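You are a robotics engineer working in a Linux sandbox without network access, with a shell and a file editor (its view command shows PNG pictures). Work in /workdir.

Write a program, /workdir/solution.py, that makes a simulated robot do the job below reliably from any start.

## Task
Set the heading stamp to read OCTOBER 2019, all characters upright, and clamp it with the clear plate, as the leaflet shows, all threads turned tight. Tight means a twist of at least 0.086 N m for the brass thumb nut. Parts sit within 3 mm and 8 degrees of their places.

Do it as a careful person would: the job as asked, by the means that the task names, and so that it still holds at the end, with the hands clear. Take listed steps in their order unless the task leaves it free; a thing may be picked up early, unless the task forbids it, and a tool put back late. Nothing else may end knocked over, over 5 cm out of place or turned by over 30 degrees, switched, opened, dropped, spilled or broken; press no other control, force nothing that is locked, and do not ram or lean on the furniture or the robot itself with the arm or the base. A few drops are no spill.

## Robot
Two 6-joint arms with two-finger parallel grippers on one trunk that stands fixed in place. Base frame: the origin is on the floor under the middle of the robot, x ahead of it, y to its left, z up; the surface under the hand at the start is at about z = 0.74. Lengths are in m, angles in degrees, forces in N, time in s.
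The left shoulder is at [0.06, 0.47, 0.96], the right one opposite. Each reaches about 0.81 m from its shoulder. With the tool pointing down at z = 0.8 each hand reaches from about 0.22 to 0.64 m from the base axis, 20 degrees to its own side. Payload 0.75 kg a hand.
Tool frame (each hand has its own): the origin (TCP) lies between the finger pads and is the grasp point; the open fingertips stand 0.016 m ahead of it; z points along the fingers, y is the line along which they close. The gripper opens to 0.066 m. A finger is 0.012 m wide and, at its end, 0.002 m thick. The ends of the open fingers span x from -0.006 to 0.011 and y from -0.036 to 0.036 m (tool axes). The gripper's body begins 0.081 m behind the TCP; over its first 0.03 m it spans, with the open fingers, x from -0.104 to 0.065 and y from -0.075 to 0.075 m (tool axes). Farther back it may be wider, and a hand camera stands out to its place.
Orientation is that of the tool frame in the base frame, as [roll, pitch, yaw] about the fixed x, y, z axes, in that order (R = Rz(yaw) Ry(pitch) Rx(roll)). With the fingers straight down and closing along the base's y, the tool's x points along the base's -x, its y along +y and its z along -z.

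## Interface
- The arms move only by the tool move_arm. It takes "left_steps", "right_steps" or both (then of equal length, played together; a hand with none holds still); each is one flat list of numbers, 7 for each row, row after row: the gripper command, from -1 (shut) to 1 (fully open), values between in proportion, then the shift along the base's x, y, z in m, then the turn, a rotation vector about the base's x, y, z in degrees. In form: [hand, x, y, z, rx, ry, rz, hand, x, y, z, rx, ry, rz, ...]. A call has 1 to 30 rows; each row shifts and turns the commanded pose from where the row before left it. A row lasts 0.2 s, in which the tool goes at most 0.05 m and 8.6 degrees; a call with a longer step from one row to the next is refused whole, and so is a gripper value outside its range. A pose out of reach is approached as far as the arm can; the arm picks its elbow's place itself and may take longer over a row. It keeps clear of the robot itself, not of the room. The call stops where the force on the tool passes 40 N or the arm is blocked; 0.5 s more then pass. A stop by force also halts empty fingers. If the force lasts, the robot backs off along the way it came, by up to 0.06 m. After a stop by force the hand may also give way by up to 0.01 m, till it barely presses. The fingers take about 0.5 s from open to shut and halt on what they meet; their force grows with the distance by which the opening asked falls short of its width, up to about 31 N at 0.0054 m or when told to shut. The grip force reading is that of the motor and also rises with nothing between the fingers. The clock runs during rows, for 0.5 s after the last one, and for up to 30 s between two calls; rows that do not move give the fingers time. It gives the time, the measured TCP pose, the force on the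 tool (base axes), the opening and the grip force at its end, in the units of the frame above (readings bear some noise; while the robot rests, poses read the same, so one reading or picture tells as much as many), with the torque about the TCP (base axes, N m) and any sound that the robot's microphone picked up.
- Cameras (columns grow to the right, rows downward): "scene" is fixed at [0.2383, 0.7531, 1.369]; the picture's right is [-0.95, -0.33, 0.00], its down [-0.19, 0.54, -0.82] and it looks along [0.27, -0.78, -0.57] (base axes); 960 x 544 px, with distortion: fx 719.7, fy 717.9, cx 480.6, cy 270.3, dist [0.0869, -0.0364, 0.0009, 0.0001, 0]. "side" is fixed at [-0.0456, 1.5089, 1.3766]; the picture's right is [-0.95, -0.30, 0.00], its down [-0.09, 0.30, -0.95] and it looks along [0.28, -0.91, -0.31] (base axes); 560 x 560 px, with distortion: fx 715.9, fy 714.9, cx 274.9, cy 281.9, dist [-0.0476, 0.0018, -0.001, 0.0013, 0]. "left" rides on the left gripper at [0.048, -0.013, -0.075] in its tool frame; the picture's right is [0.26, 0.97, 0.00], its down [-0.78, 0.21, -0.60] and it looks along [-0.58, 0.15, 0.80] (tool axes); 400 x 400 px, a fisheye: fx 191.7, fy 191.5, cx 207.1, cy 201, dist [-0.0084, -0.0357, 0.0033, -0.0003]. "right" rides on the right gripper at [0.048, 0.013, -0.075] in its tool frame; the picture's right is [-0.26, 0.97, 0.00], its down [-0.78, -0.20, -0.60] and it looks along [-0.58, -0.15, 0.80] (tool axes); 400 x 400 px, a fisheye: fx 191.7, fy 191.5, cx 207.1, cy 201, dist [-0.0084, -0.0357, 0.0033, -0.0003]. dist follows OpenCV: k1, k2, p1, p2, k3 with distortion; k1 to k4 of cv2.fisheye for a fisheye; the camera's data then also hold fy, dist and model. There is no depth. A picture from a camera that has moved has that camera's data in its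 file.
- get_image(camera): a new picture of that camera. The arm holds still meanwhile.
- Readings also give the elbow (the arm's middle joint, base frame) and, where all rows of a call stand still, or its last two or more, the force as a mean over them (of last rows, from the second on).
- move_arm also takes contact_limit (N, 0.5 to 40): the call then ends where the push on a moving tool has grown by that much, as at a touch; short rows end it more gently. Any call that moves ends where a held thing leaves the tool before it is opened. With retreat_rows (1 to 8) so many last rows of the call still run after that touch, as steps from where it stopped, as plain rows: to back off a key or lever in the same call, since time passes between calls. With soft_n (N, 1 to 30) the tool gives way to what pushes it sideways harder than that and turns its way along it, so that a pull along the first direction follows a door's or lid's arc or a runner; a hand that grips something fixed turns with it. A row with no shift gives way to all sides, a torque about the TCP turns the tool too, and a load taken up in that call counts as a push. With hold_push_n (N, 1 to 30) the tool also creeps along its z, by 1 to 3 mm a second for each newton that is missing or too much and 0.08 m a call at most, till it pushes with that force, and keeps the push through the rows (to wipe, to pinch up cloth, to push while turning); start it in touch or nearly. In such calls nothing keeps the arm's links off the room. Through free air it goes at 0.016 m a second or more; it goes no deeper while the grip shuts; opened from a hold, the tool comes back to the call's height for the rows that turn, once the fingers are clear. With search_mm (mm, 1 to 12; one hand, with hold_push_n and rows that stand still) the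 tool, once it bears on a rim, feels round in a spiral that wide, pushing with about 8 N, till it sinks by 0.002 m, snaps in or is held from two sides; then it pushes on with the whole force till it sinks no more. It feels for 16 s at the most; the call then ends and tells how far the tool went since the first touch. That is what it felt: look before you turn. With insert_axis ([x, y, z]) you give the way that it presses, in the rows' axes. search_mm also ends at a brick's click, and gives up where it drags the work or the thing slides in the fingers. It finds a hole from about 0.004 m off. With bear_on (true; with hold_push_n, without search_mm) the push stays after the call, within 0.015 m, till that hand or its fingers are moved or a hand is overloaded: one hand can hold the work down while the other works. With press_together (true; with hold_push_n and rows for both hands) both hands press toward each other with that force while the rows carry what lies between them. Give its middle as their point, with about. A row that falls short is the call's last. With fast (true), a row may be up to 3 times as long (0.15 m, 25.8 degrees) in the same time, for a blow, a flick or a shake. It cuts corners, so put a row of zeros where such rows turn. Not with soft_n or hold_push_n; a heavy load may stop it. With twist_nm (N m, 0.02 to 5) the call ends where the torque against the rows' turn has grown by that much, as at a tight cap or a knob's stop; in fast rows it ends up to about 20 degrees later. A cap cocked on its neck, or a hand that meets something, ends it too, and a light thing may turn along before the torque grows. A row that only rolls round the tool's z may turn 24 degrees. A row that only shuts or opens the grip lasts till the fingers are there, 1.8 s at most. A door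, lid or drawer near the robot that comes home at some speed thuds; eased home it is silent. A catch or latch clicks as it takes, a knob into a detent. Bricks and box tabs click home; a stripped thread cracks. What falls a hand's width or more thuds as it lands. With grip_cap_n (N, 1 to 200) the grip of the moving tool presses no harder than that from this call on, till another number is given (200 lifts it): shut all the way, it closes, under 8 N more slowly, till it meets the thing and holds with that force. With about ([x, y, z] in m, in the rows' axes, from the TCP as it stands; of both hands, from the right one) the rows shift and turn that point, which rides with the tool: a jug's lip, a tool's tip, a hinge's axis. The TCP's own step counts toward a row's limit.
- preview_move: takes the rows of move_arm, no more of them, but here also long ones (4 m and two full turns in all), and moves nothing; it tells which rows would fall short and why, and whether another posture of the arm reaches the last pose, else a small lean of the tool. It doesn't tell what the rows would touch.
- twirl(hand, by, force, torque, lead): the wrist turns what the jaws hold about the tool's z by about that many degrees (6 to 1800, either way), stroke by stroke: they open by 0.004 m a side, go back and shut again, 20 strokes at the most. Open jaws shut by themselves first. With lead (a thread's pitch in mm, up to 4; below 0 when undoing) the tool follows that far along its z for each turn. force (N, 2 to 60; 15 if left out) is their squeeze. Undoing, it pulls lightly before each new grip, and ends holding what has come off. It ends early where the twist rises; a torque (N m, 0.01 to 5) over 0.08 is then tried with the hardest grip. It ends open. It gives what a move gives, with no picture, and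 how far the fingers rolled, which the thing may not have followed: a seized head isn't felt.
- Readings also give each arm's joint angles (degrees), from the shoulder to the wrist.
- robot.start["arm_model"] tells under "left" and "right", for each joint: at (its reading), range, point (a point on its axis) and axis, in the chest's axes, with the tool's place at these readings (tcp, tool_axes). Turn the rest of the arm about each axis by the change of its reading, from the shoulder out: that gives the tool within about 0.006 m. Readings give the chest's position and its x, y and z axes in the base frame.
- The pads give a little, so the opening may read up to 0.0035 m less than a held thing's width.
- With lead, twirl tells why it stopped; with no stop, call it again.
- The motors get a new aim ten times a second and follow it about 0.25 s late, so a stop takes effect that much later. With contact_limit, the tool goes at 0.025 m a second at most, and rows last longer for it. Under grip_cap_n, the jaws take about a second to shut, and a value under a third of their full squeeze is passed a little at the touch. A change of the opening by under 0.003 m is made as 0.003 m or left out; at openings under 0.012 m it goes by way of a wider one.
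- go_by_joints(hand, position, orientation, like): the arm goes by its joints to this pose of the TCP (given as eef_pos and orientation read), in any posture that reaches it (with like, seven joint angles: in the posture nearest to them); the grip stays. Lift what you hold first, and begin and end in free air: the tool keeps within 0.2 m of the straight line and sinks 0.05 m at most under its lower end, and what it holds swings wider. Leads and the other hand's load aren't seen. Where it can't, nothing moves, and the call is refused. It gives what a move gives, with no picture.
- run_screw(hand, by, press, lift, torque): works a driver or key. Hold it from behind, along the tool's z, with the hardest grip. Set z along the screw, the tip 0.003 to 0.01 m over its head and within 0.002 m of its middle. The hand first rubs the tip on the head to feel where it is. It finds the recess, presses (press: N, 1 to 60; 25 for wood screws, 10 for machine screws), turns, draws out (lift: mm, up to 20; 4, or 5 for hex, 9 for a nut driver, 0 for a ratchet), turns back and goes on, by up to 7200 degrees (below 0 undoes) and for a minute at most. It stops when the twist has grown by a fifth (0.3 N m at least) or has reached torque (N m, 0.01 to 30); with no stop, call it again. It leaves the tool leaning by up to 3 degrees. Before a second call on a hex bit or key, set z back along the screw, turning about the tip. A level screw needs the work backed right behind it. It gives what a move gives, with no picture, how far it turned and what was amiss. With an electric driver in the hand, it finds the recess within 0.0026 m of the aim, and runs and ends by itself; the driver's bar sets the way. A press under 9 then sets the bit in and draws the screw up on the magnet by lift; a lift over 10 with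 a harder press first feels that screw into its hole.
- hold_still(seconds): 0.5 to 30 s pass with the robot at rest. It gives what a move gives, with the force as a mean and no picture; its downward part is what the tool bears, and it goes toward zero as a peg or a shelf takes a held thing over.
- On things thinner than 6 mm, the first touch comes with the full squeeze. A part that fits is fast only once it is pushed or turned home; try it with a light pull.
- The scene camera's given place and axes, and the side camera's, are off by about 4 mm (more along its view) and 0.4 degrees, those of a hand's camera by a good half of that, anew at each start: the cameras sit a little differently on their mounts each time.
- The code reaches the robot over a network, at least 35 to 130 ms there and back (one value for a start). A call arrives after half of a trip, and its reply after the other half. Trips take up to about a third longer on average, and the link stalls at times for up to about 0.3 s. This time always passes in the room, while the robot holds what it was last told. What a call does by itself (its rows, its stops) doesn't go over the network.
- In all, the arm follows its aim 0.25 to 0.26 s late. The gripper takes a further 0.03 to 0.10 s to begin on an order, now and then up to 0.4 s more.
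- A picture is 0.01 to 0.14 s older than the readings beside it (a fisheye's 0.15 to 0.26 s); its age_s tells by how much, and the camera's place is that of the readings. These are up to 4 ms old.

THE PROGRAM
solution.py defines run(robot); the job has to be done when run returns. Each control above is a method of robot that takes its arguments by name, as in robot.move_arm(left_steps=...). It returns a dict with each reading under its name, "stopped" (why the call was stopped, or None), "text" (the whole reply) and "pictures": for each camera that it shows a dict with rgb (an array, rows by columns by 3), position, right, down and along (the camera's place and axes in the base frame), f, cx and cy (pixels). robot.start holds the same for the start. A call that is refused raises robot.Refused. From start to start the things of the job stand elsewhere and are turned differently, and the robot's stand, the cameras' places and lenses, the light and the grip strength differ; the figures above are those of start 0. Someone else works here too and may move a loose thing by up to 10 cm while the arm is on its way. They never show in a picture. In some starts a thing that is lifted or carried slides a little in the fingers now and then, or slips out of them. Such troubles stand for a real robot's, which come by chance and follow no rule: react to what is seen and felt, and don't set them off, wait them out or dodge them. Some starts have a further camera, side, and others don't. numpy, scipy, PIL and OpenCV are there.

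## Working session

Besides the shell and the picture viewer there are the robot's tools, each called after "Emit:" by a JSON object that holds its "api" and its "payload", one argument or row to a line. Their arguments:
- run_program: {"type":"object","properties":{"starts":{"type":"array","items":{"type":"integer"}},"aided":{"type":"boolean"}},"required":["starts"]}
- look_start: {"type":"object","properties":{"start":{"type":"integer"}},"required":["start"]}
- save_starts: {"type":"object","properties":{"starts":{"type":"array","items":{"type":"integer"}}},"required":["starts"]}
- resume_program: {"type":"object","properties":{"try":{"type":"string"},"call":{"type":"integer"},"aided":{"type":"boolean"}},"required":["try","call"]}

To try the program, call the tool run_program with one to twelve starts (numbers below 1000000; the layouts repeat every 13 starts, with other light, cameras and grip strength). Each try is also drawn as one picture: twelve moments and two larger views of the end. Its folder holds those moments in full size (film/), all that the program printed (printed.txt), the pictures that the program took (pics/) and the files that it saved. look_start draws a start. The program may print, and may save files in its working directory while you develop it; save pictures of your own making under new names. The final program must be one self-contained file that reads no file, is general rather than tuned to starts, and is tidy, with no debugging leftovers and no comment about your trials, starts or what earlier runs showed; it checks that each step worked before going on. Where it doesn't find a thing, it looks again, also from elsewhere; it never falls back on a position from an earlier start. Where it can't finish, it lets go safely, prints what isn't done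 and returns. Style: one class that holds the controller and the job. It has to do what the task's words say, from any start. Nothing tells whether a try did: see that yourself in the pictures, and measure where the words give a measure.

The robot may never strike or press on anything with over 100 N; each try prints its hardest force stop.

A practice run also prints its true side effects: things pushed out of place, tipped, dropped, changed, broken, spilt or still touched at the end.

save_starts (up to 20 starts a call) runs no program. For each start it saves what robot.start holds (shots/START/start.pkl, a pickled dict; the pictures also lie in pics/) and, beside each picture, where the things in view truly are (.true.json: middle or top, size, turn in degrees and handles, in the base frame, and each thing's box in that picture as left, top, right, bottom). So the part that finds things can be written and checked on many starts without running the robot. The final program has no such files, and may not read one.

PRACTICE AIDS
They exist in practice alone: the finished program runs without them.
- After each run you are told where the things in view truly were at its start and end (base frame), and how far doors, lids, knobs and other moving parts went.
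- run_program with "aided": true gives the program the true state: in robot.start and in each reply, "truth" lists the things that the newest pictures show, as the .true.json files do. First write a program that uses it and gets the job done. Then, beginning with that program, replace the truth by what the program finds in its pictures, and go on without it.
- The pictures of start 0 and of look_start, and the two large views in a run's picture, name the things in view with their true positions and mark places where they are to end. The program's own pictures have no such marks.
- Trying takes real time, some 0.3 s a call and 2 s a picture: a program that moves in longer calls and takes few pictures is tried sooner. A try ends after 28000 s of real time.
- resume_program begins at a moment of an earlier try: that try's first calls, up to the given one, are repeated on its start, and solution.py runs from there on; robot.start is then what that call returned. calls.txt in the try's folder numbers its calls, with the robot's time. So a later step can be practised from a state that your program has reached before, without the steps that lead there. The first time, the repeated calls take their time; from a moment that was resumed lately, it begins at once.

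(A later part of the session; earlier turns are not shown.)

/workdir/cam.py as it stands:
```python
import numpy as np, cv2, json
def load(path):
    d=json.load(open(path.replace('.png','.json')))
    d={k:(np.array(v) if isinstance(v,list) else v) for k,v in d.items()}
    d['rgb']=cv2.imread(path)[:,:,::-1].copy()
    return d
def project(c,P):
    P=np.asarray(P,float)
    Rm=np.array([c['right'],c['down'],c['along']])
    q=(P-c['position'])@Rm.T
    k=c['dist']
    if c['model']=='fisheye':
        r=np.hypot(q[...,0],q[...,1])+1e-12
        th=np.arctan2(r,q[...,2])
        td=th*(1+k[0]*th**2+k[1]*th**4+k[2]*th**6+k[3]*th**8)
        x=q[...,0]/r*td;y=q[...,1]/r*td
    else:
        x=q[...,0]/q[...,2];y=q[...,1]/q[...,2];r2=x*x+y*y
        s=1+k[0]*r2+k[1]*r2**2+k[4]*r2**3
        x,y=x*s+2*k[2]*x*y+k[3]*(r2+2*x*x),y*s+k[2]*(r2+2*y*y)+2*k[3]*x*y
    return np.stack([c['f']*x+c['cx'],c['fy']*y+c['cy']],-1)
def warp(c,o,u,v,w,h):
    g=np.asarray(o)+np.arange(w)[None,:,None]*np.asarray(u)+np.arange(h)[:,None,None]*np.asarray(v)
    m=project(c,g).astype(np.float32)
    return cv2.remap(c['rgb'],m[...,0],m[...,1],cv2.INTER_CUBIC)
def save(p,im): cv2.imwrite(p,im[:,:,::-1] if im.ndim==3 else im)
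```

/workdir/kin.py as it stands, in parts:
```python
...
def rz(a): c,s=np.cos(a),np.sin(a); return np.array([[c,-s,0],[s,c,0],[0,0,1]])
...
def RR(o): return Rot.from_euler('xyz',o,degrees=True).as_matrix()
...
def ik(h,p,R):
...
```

View /workdir/view/b.png

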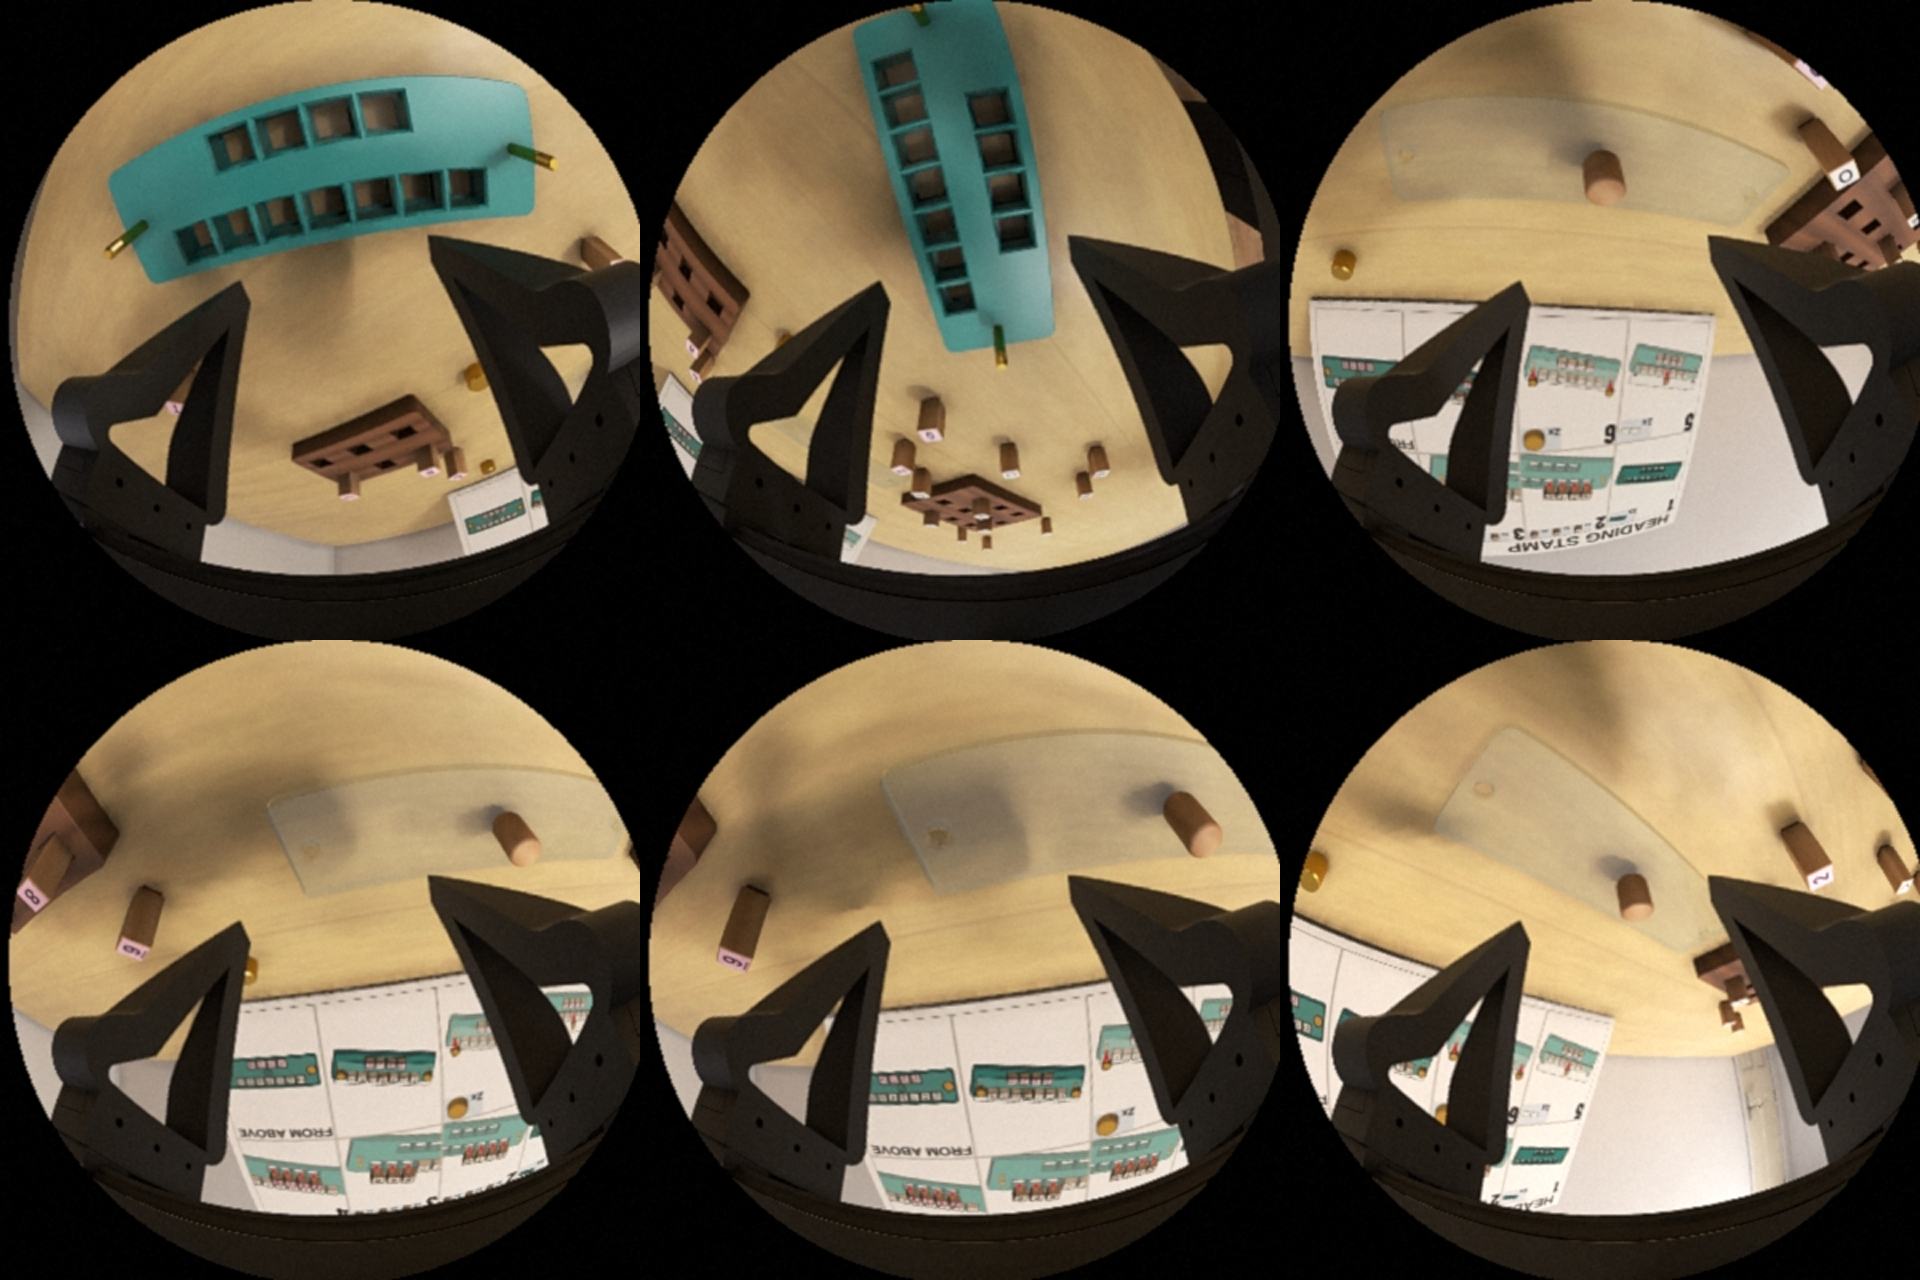

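```bash
cd /workdir; python3 - <<'E'
import pickle
from kin import *
np.set_printoptions(linewidth=200,suppress=True,precision=2)
log,shots=pickle.load(open('runs/003_start0/log.pkl','rb'))
h='right'
for tag,cmd,r in log[75:125]:
    qc=ik(h,*cmd[h]);q=ik(h,r[h+'_eef_pos'],RR(r[h+'_orientation']))
    B=rz(q[0]).T
    print(tag,np.degrees(qc-q),'dp',B@(cmd[h][0]-r[h+'_eef_pos'])*1e3,'F',B@r[h+'_wrist_force'],B@r[h+'_wrist_torque'],np.array(r[h+'_joint angles'])[[0,1,3,4,5,6]])
E
```

```text
base [ 0.17 -0.39 -0.35 -0.71 -0.75  0.49] dp [ 5.25 -0.96  4.4 ] F [-4.97 -0.9  -4.  ] [-0.08 -0.05  0.01] [23.4 20.8 97.8  0.7 62.9 -7. ]
base [ 0.17 -0.39 -0.3  -0.95 -0.72  0.61] dp [ 4.84 -1.66  4.2 ] F [-1.59  1.12 -2.3 ] [-0.04  0.32  0.04] [23.4 20.8 97.8  1.  62.8 -7.1]
base [ 0.18 -0.34 -0.36 -0.96 -0.61  0.63] dp [ 4.75 -1.62  4.1 ] F [-0.25  0.43 -2.  ] [-0.08  0.29  0.02] [23.4 20.8 97.8  1.  62.8 -7.1]
base [ 0.18 -0.36 -0.29 -0.96 -0.67  0.62] dp [ 4.53 -1.63  3.9 ] F [-0.2  0.3 -1. ] [-0.08  0.27  0.02] [23.4 20.8 97.8  1.  62.8 -7.1]
tri [ 0.17 -0.37 -0.24 -0.96 -0.7   0.61] dp [ 4.39 -1.68  3.8 ] F [-1.88  0.7  -0.9 ] [-0.09  0.25  0.02] [23.4 20.8 97.7  1.  62.8 -7.1]
tri [ 0.35 -0.18 -0.38 -0.78 -0.45  0.8 ] dp [4.07 0.21 3.04] F [-0.63  0.05 -3.2 ] [-0.08  0.32  0.07] [23.4 20.8 97.7  1.  62.7 -7.1]
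tri [ 0.45  0.04 -0.54 -0.81 -0.23  1.01] dp [3.94 0.82 2.18] F [-7.13 -0.61 -3.3 ] [-0.11 -0.26  0.04] [23.5 20.8 97.7  1.3 62.7 -7.1]
tri [ 0.4   0.21 -0.56 -0.93 -0.41  0.79] dp [4.41 0.06 0.92] F [-9.33 -0.59 -1.9 ] [-0.12 -0.29  0.08] [23.7 20.8 97.5  1.6 63.1 -6.8]
tri [ 0.46  0.45 -0.46 -0.74 -0.54  0.75] dp [ 3.93  1.14 -1.33] F [-11.95  -0.07  -0.3 ] [ 0.06 -0.28  0.  ] [23.9 20.8 97.1  1.6 63.5 -6.4]
tri [ 0.57  0.57 -0.57 -0.88 -0.37  0.82] dp [ 3.79  1.54 -1.69] F [-9.91 -0.63  0.3 ] [-0.09  0.11  0.04] [24.  20.9 97.1  1.9 63.5 -6.3]
tri [ 0.43  0.71 -0.75 -0.68 -0.14  0.78] dp [ 3.81  1.07 -1.94] F [-7.3   0.12  2.2 ] [-0.09  0.25  0.06] [24.3 20.9 97.1  1.9 63.5 -6.1]
tri [ 0.61  0.47 -0.53 -0.89 -0.35  1.02] dp [ 3.55  1.74 -1.19] F [-12.26  -0.16   0.4 ] [-0.12 -0.29  0.02] [24.4 21.3 96.7  2.3 63.8 -6.1]
tri [ 0.34  0.52 -0.64 -0.69 -0.17  0.95] dp [ 3.58  0.39 -1.04] F [-11.15   0.2   -0.3 ] [-0.12 -0.07  0.04] [24.8 21.5 96.6  2.3 63.8 -5.9]
tri [ 0.51  0.44 -0.36 -0.8  -0.48  0.74] dp [ 3.07  1.28 -1.79] F [-11.53  -0.39  -0.5 ] [-0.08 -0.34  0.07] [24.8 21.8 96.1  2.6 64.3 -5.5]
tri [ 0.31  0.66 -0.65 -0.62 -0.2   0.65] dp [ 3.5   0.4  -2.04] F [-10.09  -0.99   0.8 ] [-0.08 -0.02  0.05] [25.2 21.8 96.1  2.7 64.3 -5.2]
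tri [ 0.11  0.41 -0.49 -0.82 -0.32  0.46] dp [ 3.33 -1.73 -0.99] F [-11.82   0.49   0.1 ] [-0.09 -0.26  0.02] [25.2 21.9 96.1  2.7 64.3 -5.2]
tri [ 0.01  0.17 -0.15 -1.01 -0.61  0.35] dp [ 2.73 -3.1  -0.74] F [-8.87  0.41 -0.3 ] [ 0.07 -0.14 -0.08] [25.1 21.9 96.   2.6 64.4 -5.2]
tri [ 0.14 -0.06  0.1  -1.11 -0.64  0.34] dp [ 1.63 -2.46 -0.19] F [2.46 0.08 1.7 ] [ 0.1   0.34 -0.03] [24.8 21.9 96.   2.5 64.1 -5.5]
tri [ 0.27 -0.27  0.18 -1.2  -0.52  0.93] dp [ 1.1  -1.77  1.06] F [11.2   0.94  0.4 ] [ 0.04  0.29 -0.04] [24.5 21.9 96.2  2.4 63.8 -6.3]
tri [ 0.31 -0.41  0.18 -1.38 -0.7   0.96] dp [ 1.88 -2.01  2.01] F [11.42  1.   -0.9 ] [ 0.1   0.27 -0.06] [24.2 21.9 96.3  2.4 63.8 -6.5]
tri [ 0.09 -0.66  0.43 -1.   -0.95  0.69] dp [ 1.66 -2.47  2.77] F [ 9.16  0.37 -0.7 ] [ 0.07  0.14 -0.03] [24.2 21.9 96.3  1.8 63.8 -6.4]
tri [ 0.13 -0.74  0.1  -1.1  -0.63  0.7 ] dp [ 2.64 -2.46  4.92] F [12.87  0.62 -2.3 ] [ 0.06  0.35 -0.09] [24.  21.8 96.7  1.7 63.3 -6.6]
tri [ 0.23 -0.99  0.38 -1.4  -0.88  0.84] dp [ 2.19 -2.69  5.48] F [14.03  0.61 -3.  ] [ 0.09  0.18 -0.04] [23.8 21.8 96.8  1.7 63.3 -6.9]
tri [ 0.03 -0.82  0.17 -0.87 -0.57  0.62] dp [ 2.14 -2.46  5.24] F [15.36 -0.09 -2.4 ] [ 0.07  0.3  -0.02] [23.7 21.4 97.2  1.1 62.8 -6.9]
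tri [ 0.25 -0.98  0.34 -1.08 -0.67  0.54] dp [ 1.74 -1.51  5.7 ] F [14.2   0.85 -2.3 ] [ 0.08  0.27 -0.07] [23.4 21.4 97.2  1.  62.8 -7. ]
tri [ 0.16 -1.14  0.53 -1.15 -0.91  0.9 ] dp [ 1.65 -2.35  5.96] F [13.41  1.33 -3.9 ] [ 0.08  0.08 -0.08] [23.2 21.4 97.2  0.9 62.8 -7.6]
tri [ 0.27 -0.72  0.03 -1.21 -0.4   0.85] dp [ 2.27 -1.74  5.22] F [14.91  0.87 -2.6 ] [ 0.08  0.32 -0.02] [22.9 20.8 97.8  0.8 62.1 -7.8]
tri [ 0.3  -0.97  0.28 -1.41 -0.61  0.88] dp [ 1.82 -2.1   5.89] F [12.22  0.21 -3.8 ] [ 0.01  0.18 -0.05] [22.6 20.8 97.9  0.8 62.1 -8. ]
tri [ 0.11 -1.09  0.42 -1.04 -0.76  0.62] dp [ 1.71 -2.39  6.15] F [11.87  0.14 -4.4 ] [ 0.09  0.13 -0.04] [22.6 20.7 97.9  0.3 62.1 -7.9]
tri [ 0.21 -1.01  0.53 -1.27 -0.96  0.64] dp [ 1.62 -2.35  5.01] F [14.79  0.73 -3.2 ] [ 0.06  0.26 -0.05] [22.3 20.4 98.   0.3 62.1 -8.2]
tri [ 0.26 -1.04  0.51 -1.49 -1.01  0.8 ] dp [ 1.94 -2.59  5.38] F [10.27 -0.5  -3.3 ] [ 0.09  0.11 -0.05] [22.1 20.3 98.1  0.3 62.  -8.5]
tri [ 0.12 -0.95  0.33 -1.08 -0.64  0.87] dp [ 1.58 -2.35  5.55] F [15.57  1.15 -3.2 ] [ 0.09  0.28 -0.05] [22.  20.  98.6 -0.3 61.3 -8.7]
tri [ 0.13 -1.02  0.44 -1.28 -0.87  0.88] dp [ 1.86 -2.9   5.62] F [12.13  0.42 -3.5 ] [ 0.11 -0.01 -0.05] [21.8 19.9 98.7 -0.3 61.3 -9. ]
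tri [ 0.32 -1.26  0.67 -1.48 -1.06  1.07] dp [ 1.49 -2.1   6.29] F [11.94  0.58 -3.9 ] [ 0.08 -0.14 -0.03] [21.5 19.8 98.7 -0.3 61.3 -9.3]
tri [ 0.07 -0.92  0.31 -1.1  -0.65  0.73] dp [ 1.71 -2.74  5.46] F [15.1  -0.14 -2.5 ] [ 0.08  0.31 -0.04] [21.5 19.3 99.2 -0.9 60.8 -9.3]
tri [ 0.27 -0.68  0.05 -1.03 -0.35  0.89] dp [ 1.89 -1.08  4.89] F [ 3.6   0.95 -3.5 ] [-0.07 -0.26  0.05] [21.5 19.3 99.2 -0.8 60.7 -9.2]
tri [ 0.49 -0.47 -0.13 -0.92 -0.3   1.06] dp [2.49 0.85 4.12] F [ 4.09 -0.53 -3.3 ] [ 0.06 -0.26 -0.04] [21.5 19.3 99.2 -0.7 60.8 -9.2]
tri [ 0.58 -0.26 -0.3  -1.06 -0.19  1.21] dp [2.83 1.05 3.35] F [ 2.64 -1.48 -2.7 ] [-0.08 -0.21  0.03] [21.6 19.3 99.2 -0.4 60.9 -9.1]
tri [ 0.4  -0.07 -0.43 -0.88 -0.55  1.05] dp [4.63 0.32 2.58] F [-7.67 -1.11 -2.9 ] [ 0.07 -0.29 -0.01] [22.  19.3 99.2 -0.4 61.4 -8.7]
tri [ 0.57  0.12 -0.63 -1.03 -0.29  0.99] dp [4.63 1.09 2.11] F [-7.3  -0.72 -2.8 ] [-0.1  -0.25  0.05] [22.  19.3 99.2  0.  61.4 -8.5]
tri [ 0.5   0.35 -0.83 -0.83 -0.13  0.92] dp [4.91 1.18 1.25] F [-7.19  0.13 -2.2 ] [-0.06 -0.09  0.05] [22.3 19.3 99.1  0.  61.4 -8.2]
tri [ 0.6   0.54 -0.59 -0.98 -0.29  1.08] dp [ 3.81  1.42 -1.21] F [-11.96  -0.16   0.1 ] [-0.09 -0.32  0.05] [22.4 19.3 98.7  0.4 61.8 -8.1]
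tri [ 0.52  0.73 -0.81 -0.78 -0.07  1.1 ] dp [ 4.03  1.44 -1.68] F [-10.71  -0.74   0.5 ] [-0.07 -0.21  0.05] [22.6 19.3 98.7  0.4 61.8 -8. ]
tri [ 0.58  0.58 -0.6  -0.99 -0.28  1.24] dp [ 3.71  1.25 -1.54] F [-12.25   0.26  -1.2 ] [-0.14 -0.31  0.05] [22.8 19.7 98.3  0.8 62.2 -7.9]
tri [ 0.52  0.7  -0.69 -0.79 -0.1   1.29] dp [ 3.45  1.47 -2.  ] F [-12.36  -0.18  -0.1 ] [-0.08 -0.3   0.08] [23.1 19.7 98.2  0.8 62.2 -7.7]
rnd [ 0.44  0.03 -0.44 -0.79 -0.51  0.66] dp [4.26 0.87 1.82] F [-8.44 -0.4  -2.7 ] [-0.06 -0.29  0.02] [23.2 19.7 97.2  1.6 63.  -7.6]
rnd [ 0.46  0.36 -0.35 -1.16 -0.66  1.  ] dp [ 3.92 -0.08 -0.98] F [-12.87  -0.55  -0.5 ] [ 0.07 -0.22 -0.01] [23.3 21.2 96.8 -0.3 61.9 -7.4]
rnd [ 0.35 -1.11  0.41 -0.78 -0.48  0.53] dp [0.8  0.15 6.34] F [13.22 -0.3  -5.6 ] [-0.08 -0.35  0.05] [24.  21.  96.9  0.2 63.1 -7. ]
rnd [ 0.3   0.61 -0.69 -1.   -0.54  1.21] dp [ 5.02 -0.76 -1.47] F [-11.55   0.74   1.4 ] [-0.08  0.24  0.11] [21.8 22.  96.8  1.9 61.5 -6.5]
rnd [ 0.48 -1.12  0.27 -1.12 -0.41  0.54] dp [1.33 0.06 6.9 ] F [10.23 -0.09 -5.2 ] [ 0.04 -0.3  -0.01] [22.4 21.7 96.8  1.9 63.5 -7.1]
```

```bash
cd /workdir; cat > fit1.py <<'E'
import pickle
from kin import *
from cam import *
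from scipy import ndimage as ndi, optimize
np.set_printoptions(linewidth=200,suppress=True,precision=2)
def teal(rgb):
    f=rgb.astype(np.float32)
    return (f[...,1]-f[...,0])/(f[...,1]+f[...,0]+12)
def moved(c,x):
    d=dict(c); Rm=Rot.from_rotvec(x[3:]).as_matrix()
    d['position']=c['position']+x[:3]
    for k in('right','down','along'): d[k]=Rm@c[k]
    return d
def outline(L,W,r,step=.004):
    P=[];N=[]
    for t in np.arange(-L/2+r,L/2-r+1e-9,step):
        for s in(-1,1): P.append((t,s*W/2));N.append((0,s))
    for t in np.arange(-W/2+r,W/2-r+1e-9,step/2):
        for s in(-1,1): P.append((s*L/2,t));N.append((s,0))
    return np.array(P),np.array(N,float)
def fit(c,fx,H=.016,L=.196,W=.066,show=False):
    Rf=rz(fx[2]);T=np.array([fx[0],fx[1],.74])
    P,N=outline(L,W,.007)
    P=np.c_[P,np.zeros(len(P))]@Rf.T+T;N=np.c_[N,np.zeros(len(N))]@Rf.T
    t=teal(c['rgb']);lum=c['rgb'].astype(np.float32).sum(2)
    f=c['rgb'].astype(np.float32); lin=f[...,1]-f[...,0]
    x=np.zeros(6)
    for rng in(25,15,8,4,3,3):
        d=moved(c,x)
        vis=((d['position']-P)*N).sum(1)>0
        Q=P+np.outer(~vis,[0,0,H])
        uv=project(d,Q);n=project(d,Q+np.cross([0,0,1],N)*1e-4)-uv;n=np.c_[n[:,1],-n[:,0]];n/=np.linalg.norm(n,axis=1)[:,None]
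        n*=np.sign(((project(d,Q+N*1e-4)-uv)*n).sum(1))[:,None]
        s=np.arange(-rng-3,rng+3.01,.5)
        G=uv[:,None]+n[:,None]*s[None,:,None]
        pr=ndi.map_coordinates(t,[G[...,1],G[...,0]],order=1);lu=ndi.map_coordinates(lum,[G[...,1],G[...,0]],order=1)
        li=ndi.map_coordinates(lin,[G[...,1],G[...,0]],order=1)
        sc=np.minimum(pr[:,:-12]-.1,-pr[:,12:]-.02)*(lu[:,12:]>200)
        g=-(li[:,7:-5]-li[:,5:-7])*(sc>0)
        k=g.argmax(1);ok=(g.max(1)>5)&(k>0)&(k<g.shape[1]-1);k=np.clip(k,1,g.shape[1]-2)
        i=np.arange(len(k));a,b,e=g[i,k-1],g[i,k],g[i,k+1]
        off=s[k+6]+.5*.5*(a-e)/(a-2*b+e-1e-9)
        tg=uv+n*off[:,None]
        fun=lambda x:np.r_[((project(moved(c,x),Q[ok])-tg[ok])*n[ok]).sum(1),x[:3]/.05,x[3:]/.3]
        r=optimize.least_squares(fun,x,loss='soft_l1',f_scale=.3,x_scale=[1,1,1,10,10,10]);x=r.x
    return x,np.sqrt(np.mean(r.fun[:-6]**2)),ok.sum()
if __name__=='__main__':
    log,shots=pickle.load(open('runs/003_start0/log.pkl','rb'))
    fx=(.324,-.175,np.radians(-116))
    for H in(.012,.014,.016,.018):
        print(H,np.mean([fit(s[2],fx,H)[1] for s in shots[:17]]))
    out=[]
    for tag,h,c,r in shots[:18]:
        x,e,n=fit(c,fx,.016)
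        p=np.array(r[h+'_eef_pos']);R=RR(r[h+'_orientation']);q=ik(h,p,R)
        Rm=Rot.from_rotvec(x[3:]).as_matrix()
        dp=c['position']+x[:3]+Rm@(p-c['position'])-p
        print(np.degrees(q).round(0),'dTCP',dp*1e3,'drot',np.degrees(x[3:]),'tool',np.degrees(R.T@x[3:]),round(e,2),n)
        d=moved(c,x);Rf=rz(fx[2]);s=.00015
        out.append(warp(d,np.array([fx[0],fx[1],.756])+Rf@[-.105,.039,0],Rf[:,0]*s,-Rf[:,1]*s,1400,520))
    save('view/a.png',np.vstack([out[2],out[5]]))
E
python3 fit1.py
```

```text
0.012 0.3349617992004486
0.014 0.35369924651863743
0.016 0.36440452666407763
0.018 0.3888752584949271
[48. 16. 15. -0. 60. 74.] dTCP [-13.98   5.33  -0.51] drot [-3.74 -5.98  2.37] tool [ 0.76 -7.06 -2.23] 0.56 143
[44. 20. 15. -0. 54. 70.] dTCP [-1.83  0.3  -0.24] drot [-1.58 -1.3   2.48] tool [ 0.83 -1.85 -2.49] 0.22 143
[44. 25. 17. -1. 48. 70.] dTCP [-1.39 -0.32 -0.82] drot [-1.41 -1.16  2.55] tool [ 0.74 -1.66 -2.56] 0.4 144
[46. 21. 15.  0. 55. 26.] dTCP [ 0.66 -1.89 -0.56] drot [-0.81 -0.44  2.46] tool [ 0.96 -0.14 -2.45] 0.23 119
[ 48.  20.  16.   1.  55. -17.] dTCP [ 0.99 -1.68 -0.81] drot [-0.87 -0.84  2.58] tool [ 1.18  0.47 -2.55] 0.29 139
[ 49.  26.  11.   1.  54. -16.] dTCP [ 0.68 -3.83 -0.03] drot [-0.27 -0.56  2.6 ] tool [ 0.65  0.04 -2.59] 0.43 124
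[ 48.  20.  16.   1.  56. -63.] dTCP [ 3.89 -0.43 -1.  ] drot [-0.57  0.37  2.66] tool [-0.54  0.51 -2.65] 0.39 119
[  48.   20.   16.    0.   57. -106.] dTCP [10.98 -1.12  0.1 ] drot [0.15 3.47 2.8 ] tool [-1.46 -3.05 -2.9 ] 0.54 109
[  53.   21.   19.    0.   52. -102.] dTCP [ 3.73  0.37 -1.  ] drot [-0.86  0.51  2.59] tool [-1.02 -0.02 -2.58] 0.26 133
[ 48.  20.  17.   1.  55. -18.] dTCP [ 0.9  -1.63 -0.77] drot [-0.92 -0.87  2.6 ] tool [ 1.25  0.53 -2.55] 0.38 140
[48. 19. 17. -0. 54. 74.] dTCP [-9.18  3.3  -0.52] drot [-3.2  -4.82  2.47] tool [ 0.78 -5.77 -2.38] 0.58 130
[ 48.  19.  17.  -1.  55. 119.] dTCP [-0.13  0.25 -1.17] drot [-1.37 -0.56  2.56] tool [-0.13 -1.51 -2.53] 0.33 131
[ 49.  19.  17.  -1.  56. 159.] dTCP [-0.23  1.5  -0.9 ] drot [-1.41 -0.57  2.62] tool [-1.1  -1.12 -2.59] 0.31 140
[49. 19. 17. -1. 55. 75.] dTCP [-10.82   2.62  -0.64] drot [-2.99 -5.54  2.61] tool [ 0.2  -6.32 -2.52] 0.64 132
[39. 23. 13. 20. 65. 55.] dTCP [-2.42 -0.81 -1.15] drot [-1.08 -1.58  2.5 ] tool [ 1.1  -1.89 -2.26] 0.17 109
[ 50.  30.  -0.  -4.  80. -12.] dTCP [ 2.04 -0.96  0.32] drot [-0.81 -0.46  2.28] tool [ 1.51  0.56 -1.86] 0.3 139
[ 49.  28.   6.   9.  39. -21.] dTCP [-0.92 -1.34 -2.26] drot [-0.95 -0.98  2.51] tool [ 0.42  0.49 -2.78] 0.17 60
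[49. 11.  9. -1. 72. 74.] dTCP [10.3  -6.71  0.07] drot [0.72 2.42 2.3 ] tool [ 0.38  2.44 -2.36] 0.31 137
```

View /workdir/view/a.png

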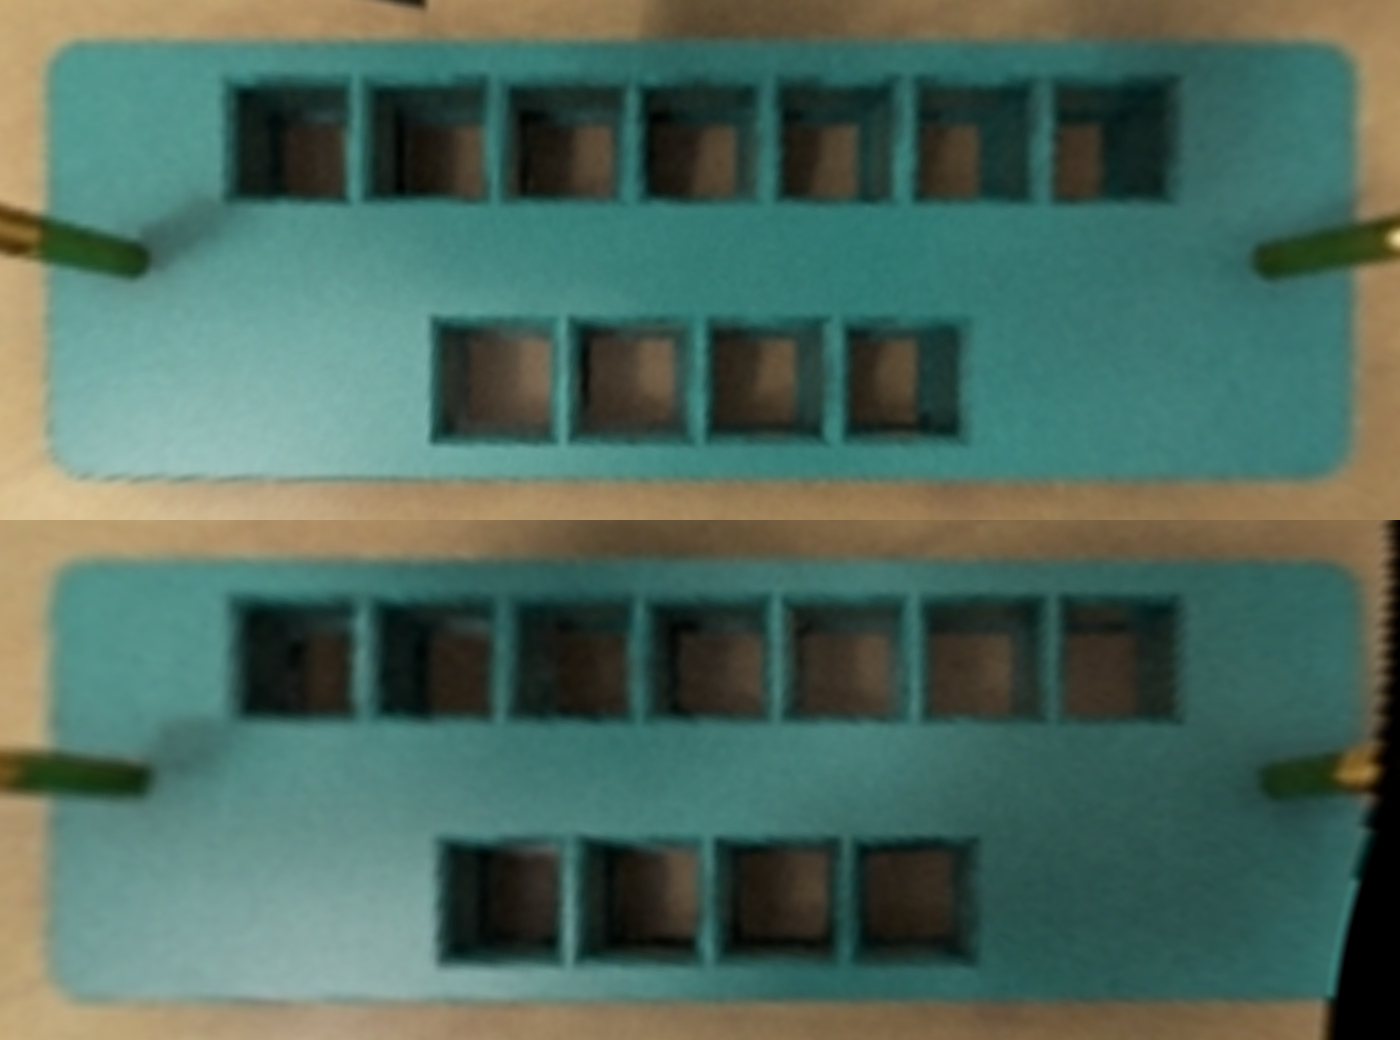

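```bash
cd /workdir; python3 - <<'E'
import pickle
from cam import *
np.set_printoptions(linewidth=200,suppress=True,precision=2)
log,shots=pickle.load(open('runs/003_start0/log.pkl','rb'))
a=shots[2][2]['rgb'];b=shots[10][2]['rgb']
print(a[42:54,250].T); print(a[126:138,280].T)
save('view/a.png',np.vstack([cv2.resize(a[35:185,60:360],None,fx=5,fy=5,interpolation=cv2.INTER_NEAREST),cv2.resize(b[70:190,60:360],None,fx=5,fy=5,interpolation=cv2.INTER_NEAREST)]))
E
```

```text
[[170 166 164 160 148 125 117 115 112 112 115 115]
 [140 138 137 135 133 133 152 165 167 167 171 170]
 [103  99  99 100 103 112 138 155 158 160 162 163]]
[[ 62  62  61  66  66  65  69  70  68  67  68  72]
 [115 116 118 125 128 130 135 135 133 132 132 124]
 [109 109 112 120 121 123 128 129 126 125 124 115]]
```

View /workdir/view/a.png

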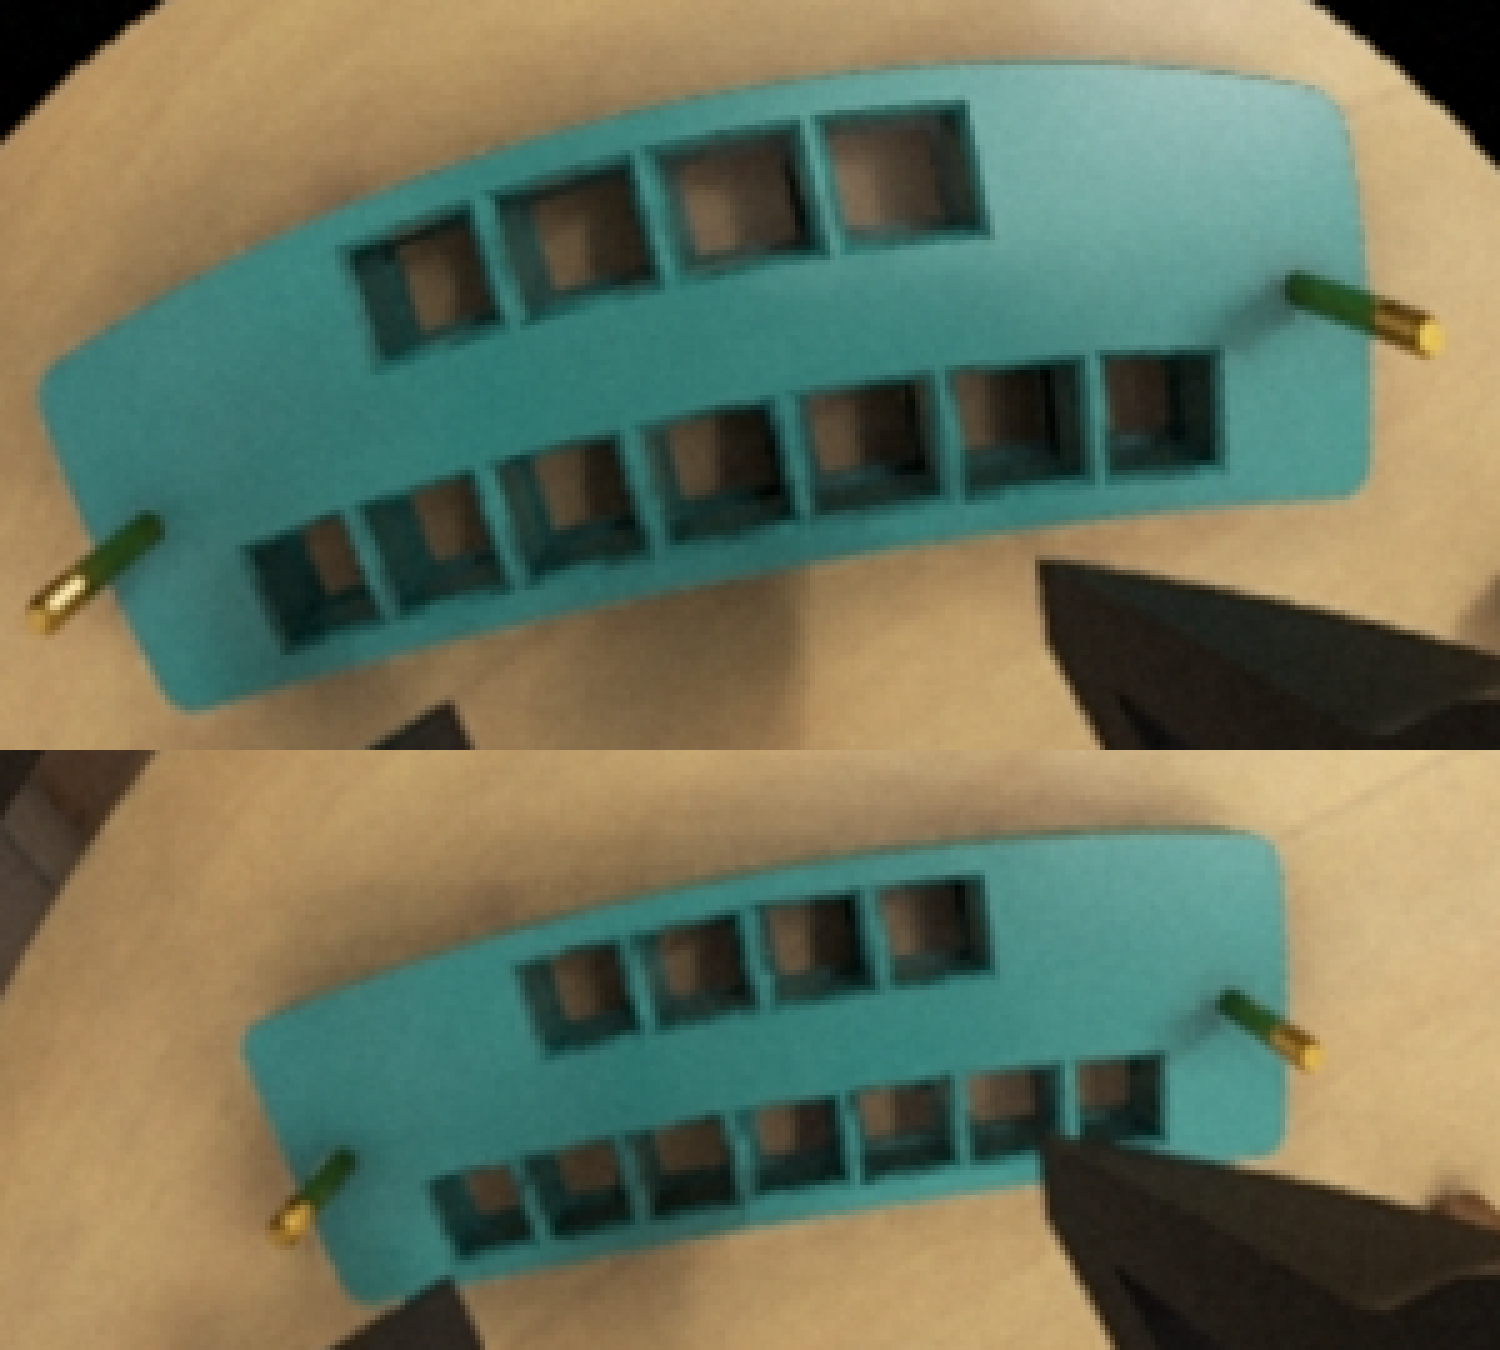

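```bash
cd /workdir; cat > fit2.py <<'E'
from fit1 import *
def model(g):
    L,W,pitch,mouth,row=g
    P=[];N=[];K=[]
    for t in np.linspace(-.088,.088,45):
        for s in(-1,1): P.append((t,s*W/2));N.append((0,s));K.append(0)
    for t in np.linspace(-.025,.025,16):
        for s in(-1,1): P.append((s*L/2,t));N.append((s,0));K.append(1)
    for cx,cy in [((i-3)*pitch,row) for i in range(7)]+[((i-1.5)*pitch,-row) for i in range(4)]:
        for t in np.linspace(-.0065,.0065,5):
            for s in(-1,1):
                P.append((cx+t,cy+s*mouth/2));N.append((0,-s));K.append(2)
                P.append((cx+s*mouth/2,cy+t));N.append((-s,0));K.append(3)
    return np.array(P),np.array(N,float),np.array(K)
def world(fx,g,H):
    Rf=rz(fx[2]);T=np.array([fx[0],fx[1],.74+H]);P,N,K=model(g)
    return np.c_[P,np.zeros(len(P))]@Rf.T+T,np.c_[N,np.zeros(len(N))]@Rf.T,K
def edges(d,Q,N,rng):
    f=d['rgb'].astype(np.float32)
    uv=project(d,Q);n=project(d,Q+np.cross([0,0,1],N)*1e-4)-uv;n=np.c_[n[:,1],-n[:,0]];n/=np.linalg.norm(n,axis=1)[:,None]
    n*=np.sign(((project(d,Q+N*1e-4)-uv)*n).sum(1))[:,None]
    s=np.arange(-rng-2,rng+2.01,.25)
    G=(uv[:,None]+n[:,None]*s[None,:,None]).astype(np.float32)
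    t=np.c_[n[:,1],-n[:,0]].astype(np.float32)[:,None]
    pr=sum(cv2.remap(f,G[...,0]+k*t[...,0],G[...,1]+k*t[...,1],cv2.INTER_CUBIC) for k in(-1,0,1))/3
    D=pr[:,10:-6]-pr[:,6:-10]
    ins=pr[:,2:-14]
    g=np.linalg.norm(D,axis=2)*((ins[...,1]-ins[...,0])/(ins[...,1]+ins[...,0]+12)>.1)*(D[...,1]<D[...,0]+0*D[...,2]+100)
    g=g*((D[...,1]<0)|(D[...,0]>D[...,1]+5))
    k=g.argmax(1);i=np.arange(len(k));ok=(g.max(1)>8)&(k>0)&(k<g.shape[1]-1);k=np.clip(k,1,g.shape[1]-2)
    a,b,e=g[i,k-1],g[i,k],g[i,k+1];ok&=(a>0)&(e>0)
    off=s[k+8]+.25*.5*(a-e)/(a-2*b+e-1e-9)
    return uv+n*off[:,None],n,ok
def fit2(c,fx,g,H,x):
    Q,N,K=world(fx,g,H)
    for rng in(3,2,1.5,1.5):
        tg,n,ok=edges(moved(c,x),Q,N,rng)
        fun=lambda x:np.r_[((project(moved(c,x),Q[ok])-tg[ok])*n[ok]).sum(1)]
        r=optimize.least_squares(fun,x,loss='cauchy',f_scale=.3,x_scale=[1,1,1,10,10,10]);x=r.x
    return x,r.fun,K[ok],(tg,n,ok)
if __name__=='__main__':
    log,shots=pickle.load(open('runs/003_start0/log.pkl','rb'))
    fx=(.324,-.175,np.radians(-116));H=.016
    g=np.array([.196,.066,.0205,.0186,.018])
    shots=shots[:18]
    X=[fit(s[2],fx,H)[0]*[0,0,0,0,0,1] for s in shots]
    X=[np.r_[0,0,0,np.radians([-1.1,-.8,2.5])] for s in shots]
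    for it in range(4):
        obs=[]
        for i,s in enumerate(shots):
            X[i],res,K,o=fit2(s[2],fx,g,H,X[i]);obs.append(o)
        def fun(v):
            Q,N,K=world(fx,np.r_[.196,v[:4]],H);out=[]
            for i,s in enumerate(shots):
                c=dict(s[2]);tg,n,ok=obs[i]
                out.append(((project(moved(c,v[4+6*i:10+6*i]),Q[ok])-tg[ok])*n[ok]).sum(1))
            return np.concatenate(out)
        r=optimize.least_squares(fun,np.r_[g[1:],np.ravel(X)],loss='cauchy',f_scale=.3,x_scale='jac',max_nfev=15)
        g[1:]=r.x[:4];X=list(r.x[4:].reshape(-1,6));print(g*1e3,np.median(abs(r.fun)))
    for (tag,h,c,r),x in zip(shots,X):
        x,res,K,o=fit2(c,fx,g,H,x)
        p=np.array(r[h+'_eef_pos']);R=RR(r[h+'_orientation']);q=ik(h,p,R)
        Rm=Rot.from_rotvec(x[3:]).as_matrix()
        dp=c['position']+x[:3]+Rm@(p-c['position'])-p
        print(np.degrees(q).round(0),'dTCP',dp*1e3,'drot',np.degrees(x[3:]),'tool',np.degrees(R.T@x[3:]),np.median(abs(res)).round(2),len(res),np.array([np.median(res[K==k]) for k in range(4)]))
E
python3 fit2.py
```

```text
[196.    65.65  20.53  18.04  17.89] 0.22667737319242653
[196.    65.62  20.53  17.98  17.88] 0.23188023977967973
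[196.    65.62  20.53  17.96  17.87] 0.23071426449664595
[196.    65.62  20.53  17.98  17.87] 0.23059461784755778
[48. 16. 15. -0. 60. 74.] dTCP [-0.96 -1.54 -0.98] drot [-0.92 -0.87  2.61] tool [ 0.44 -1.23 -2.59] 0.2 335 [-0.03 -0.06 -0.13 -0.21]
[44. 20. 15. -0. 54. 70.] dTCP [-1.09 -0.43 -0.82] drot [-1.21 -0.87  2.59] tool [ 0.68 -1.3  -2.6 ] 0.25 333 [-0.02 -0.01 -0.14  0.03]
[44. 25. 17. -1. 48. 70.] dTCP [-1.29 -1.12 -1.22] drot [-0.88 -0.9   2.79] tool [ 0.37 -1.19 -2.8 ] 0.36 316 [ 0.04  0.03  0.15 -0.15]
[46. 21. 15.  0. 55. 26.] dTCP [-1.15 -2.39 -0.88] drot [-0.73 -1.4   2.69] tool [ 1.21 -1.07 -2.66] 0.24 314 [ 0.02  0.    0.01 -0.11]
[ 48.  20.  16.   1.  55. -17.] dTCP [ 1.51 -2.47 -1.44] drot [-0.44 -0.52  2.68] tool [ 0.7   0.22 -2.66] 0.22 322 [-0.05  0.09  0.19  0.04]
[ 49.  26.  11.   1.  54. -16.] dTCP [ 0.73 -2.76 -1.06] drot [-0.4  -0.87  2.7 ] tool [ 0.98  0.03 -2.69] 0.33 318 [-0.07 -0.01  0.39  0.17]
[ 48.  20.  16.   1.  56. -63.] dTCP [ 2.71 -1.25 -1.18] drot [-0.32 -0.29  2.45] tool [ 0.17  0.49 -2.44] 0.19 292 [ 0.08 -0.06  0.21  0.05]
[  48.   20.   16.    0.   57. -106.] dTCP [ 1.8  -0.3  -1.09] drot [-0.78 -0.58  2.33] tool [-0.48  0.97 -2.28] 0.22 297 [ 0.06 -0.34  0.03 -0.03]
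[  53.   21.   19.    0.   52. -102.] dTCP [ 2.72 -1.25 -1.27] drot [-0.23 -0.03  2.47] tool [-0.22  0.18 -2.46] 0.28 309 [ 0.04 -0.04  0.5  -0.06]
[ 48.  20.  17.   1.  55. -18.] dTCP [ 1.72 -2.73 -1.34] drot [-0.27 -0.32  2.72] tool [ 0.49  0.18 -2.7 ] 0.21 321 [-0.03  0.04  0.15 -0.03]
[48. 19. 17. -0. 54. 74.] dTCP [-1.42 -1.52 -1.24] drot [-0.95 -1.12  2.7 ] tool [ 0.36 -1.46 -2.68] 0.24 321 [ 0.01  0.03 -0.01 -0.25]
[ 48.  19.  17.  -1.  55. 119.] dTCP [ 2.39 -1.16 -1.18] drot [-1.66 -1.03  2.66] tool [-0.47 -1.95 -2.62] 0.21 122 [  nan -0.03 -0.04 -0.15]
[ 49.  19.  17.  -1.  56. 159.] dTCP [ 4.08 -1.6  -0.69] drot [-0.66  0.02  2.52] tool [-0.29 -0.61 -2.52] 0.28 143 [  nan -0.    0.04 -0.1 ]
[49. 19. 17. -1. 55. 75.] dTCP [-0.98 -1.32 -1.33] drot [-0.98 -0.92  2.69] tool [ 0.45 -1.3  -2.67] 0.26 324 [ 0.03  0.01 -0.06 -0.16]
[39. 23. 13. 20. 65. 55.] dTCP [-1.25 -2.05 -1.35] drot [-0.43 -0.88  2.72] tool [ 0.91 -0.99 -2.56] 0.22 287 [-0.03  0.01  0.08 -0.13]
[ 50.  30.  -0.  -4.  80. -12.] dTCP [ 2.93 -2.36 -0.22] drot [-0.12  0.08  2.41] tool [ 0.82  0.18 -2.26] 0.2 324 [-0.09  0.11  0.17 -0.04]
[ 49.  28.   6.   9.  39. -21.] dTCP [ 2.65 -4.05 -2.22] drot [0.96 1.22 2.74] tool [-2.32 -0.29 -2.11] 0.25 115 [-0.04  0.03 -0.17  0.3 ]
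[49. 11.  9. -1. 72. 74.] dTCP [ 0.34 -2.14 -0.71] drot [-0.75 -0.58  2.45] tool [ 0.42 -0.91 -2.43] 0.18 330 [-0.05  0.01 -0.04 -0.27]
numpy/_core/fromnumeric.py:3860: RuntimeWarning: Mean of empty slice.
  return _methods._mean(a, axis=axis, dtype=dtype,
numpy/_core/_methods.py:144: RuntimeWarning: invalid value encountered in scalar divide
  ret = ret.dtype.type(ret / rcount)
```

```bash
cd /workdir; cat > fit3.py <<'E'
from fit2 import *
log,shots=pickle.load(open('runs/003_start0/log.pkl','rb'))
fx=(.324,-.175,np.radians(-116));H=.016
g=np.array([.196,.0657,.0205,.018,.018])
shots=[shots[i] for i in (0,1,2,3,4,5,6,7,8,9,10,13,14,15,17)]
X=[np.r_[0,0,0,np.radians([-1.1,-.8,2.5])] for s in shots]
intr=np.zeros(6)
def cam(s,i):
    c=dict(s[2]);c['f']+=i[0];c['fy']+=i[1];c['cx']+=i[2];c['cy']+=i[3];c['dist']=c['dist']+[i[4],i[5],0,0];return c
for it in range(3):
    obs=[]
    for i,s in enumerate(shots):
        X[i],res,K,o=fit2(cam(s,intr),fx,g,H,X[i]);obs.append(o)
    def fun(v):
        Q,N,K=world(fx,np.r_[.196,v[:4]],H);out=[]
        for i,s in enumerate(shots):
            tg,n,ok=obs[i]
            out.append(((project(moved(cam(s,v[-6:]),v[4+6*i:10+6*i]),Q[ok])-tg[ok])*n[ok]).sum(1))
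        return np.concatenate(out)
    r=optimize.least_squares(fun,np.r_[g[1:],np.ravel(X),intr],loss='cauchy',f_scale=.3,x_scale='jac',max_nfev=15)
    g[1:]=r.x[:4];X=list(r.x[4:-6].reshape(-1,6));intr=r.x[-6:];print(g*1e3,np.median(abs(r.fun)),intr*[1,1,1,1,100,100])
ims=[]
for i in (1,4):
    c=moved(cam(shots[i],intr),X[i]);Q,N,K=world(fx,g,H);tg,n,ok=obs[i];uv=project(c,Q)
    im=cv2.resize(c['rgb'],None,fx=4,fy=4,interpolation=cv2.INTER_CUBIC)
    for a,b in zip(uv[ok],tg[ok]):
        cv2.line(im,tuple(np.int32((a+.5)*4)),tuple(np.int32((a+(b-a)*8+.5)*4)),(255,0,0),1)
        cv2.circle(im,tuple(np.int32((a+.5)*4)),1,(255,255,255))
    ims.append(im)
save('view/a.png',np.vstack([ims[0][150:800,250:1400],ims[1][100:1000,250:1400]]))
E
python3 fit3.py
```

```text
[196.    65.55  20.49  17.92  17.87] 0.23246210312895832 [-2.84 -3.19  0.52  0.16 -0.13  0.45]
[196.    65.51  20.48  17.94  17.85] 0.22794540455962745 [-3.07 -3.51  0.66 -0.19 -0.04  0.35]
[196.    65.52  20.49  17.94  17.86] 0.2270481026854876 [-2.96 -3.38  0.76 -0.09 -0.04  0.34]
```

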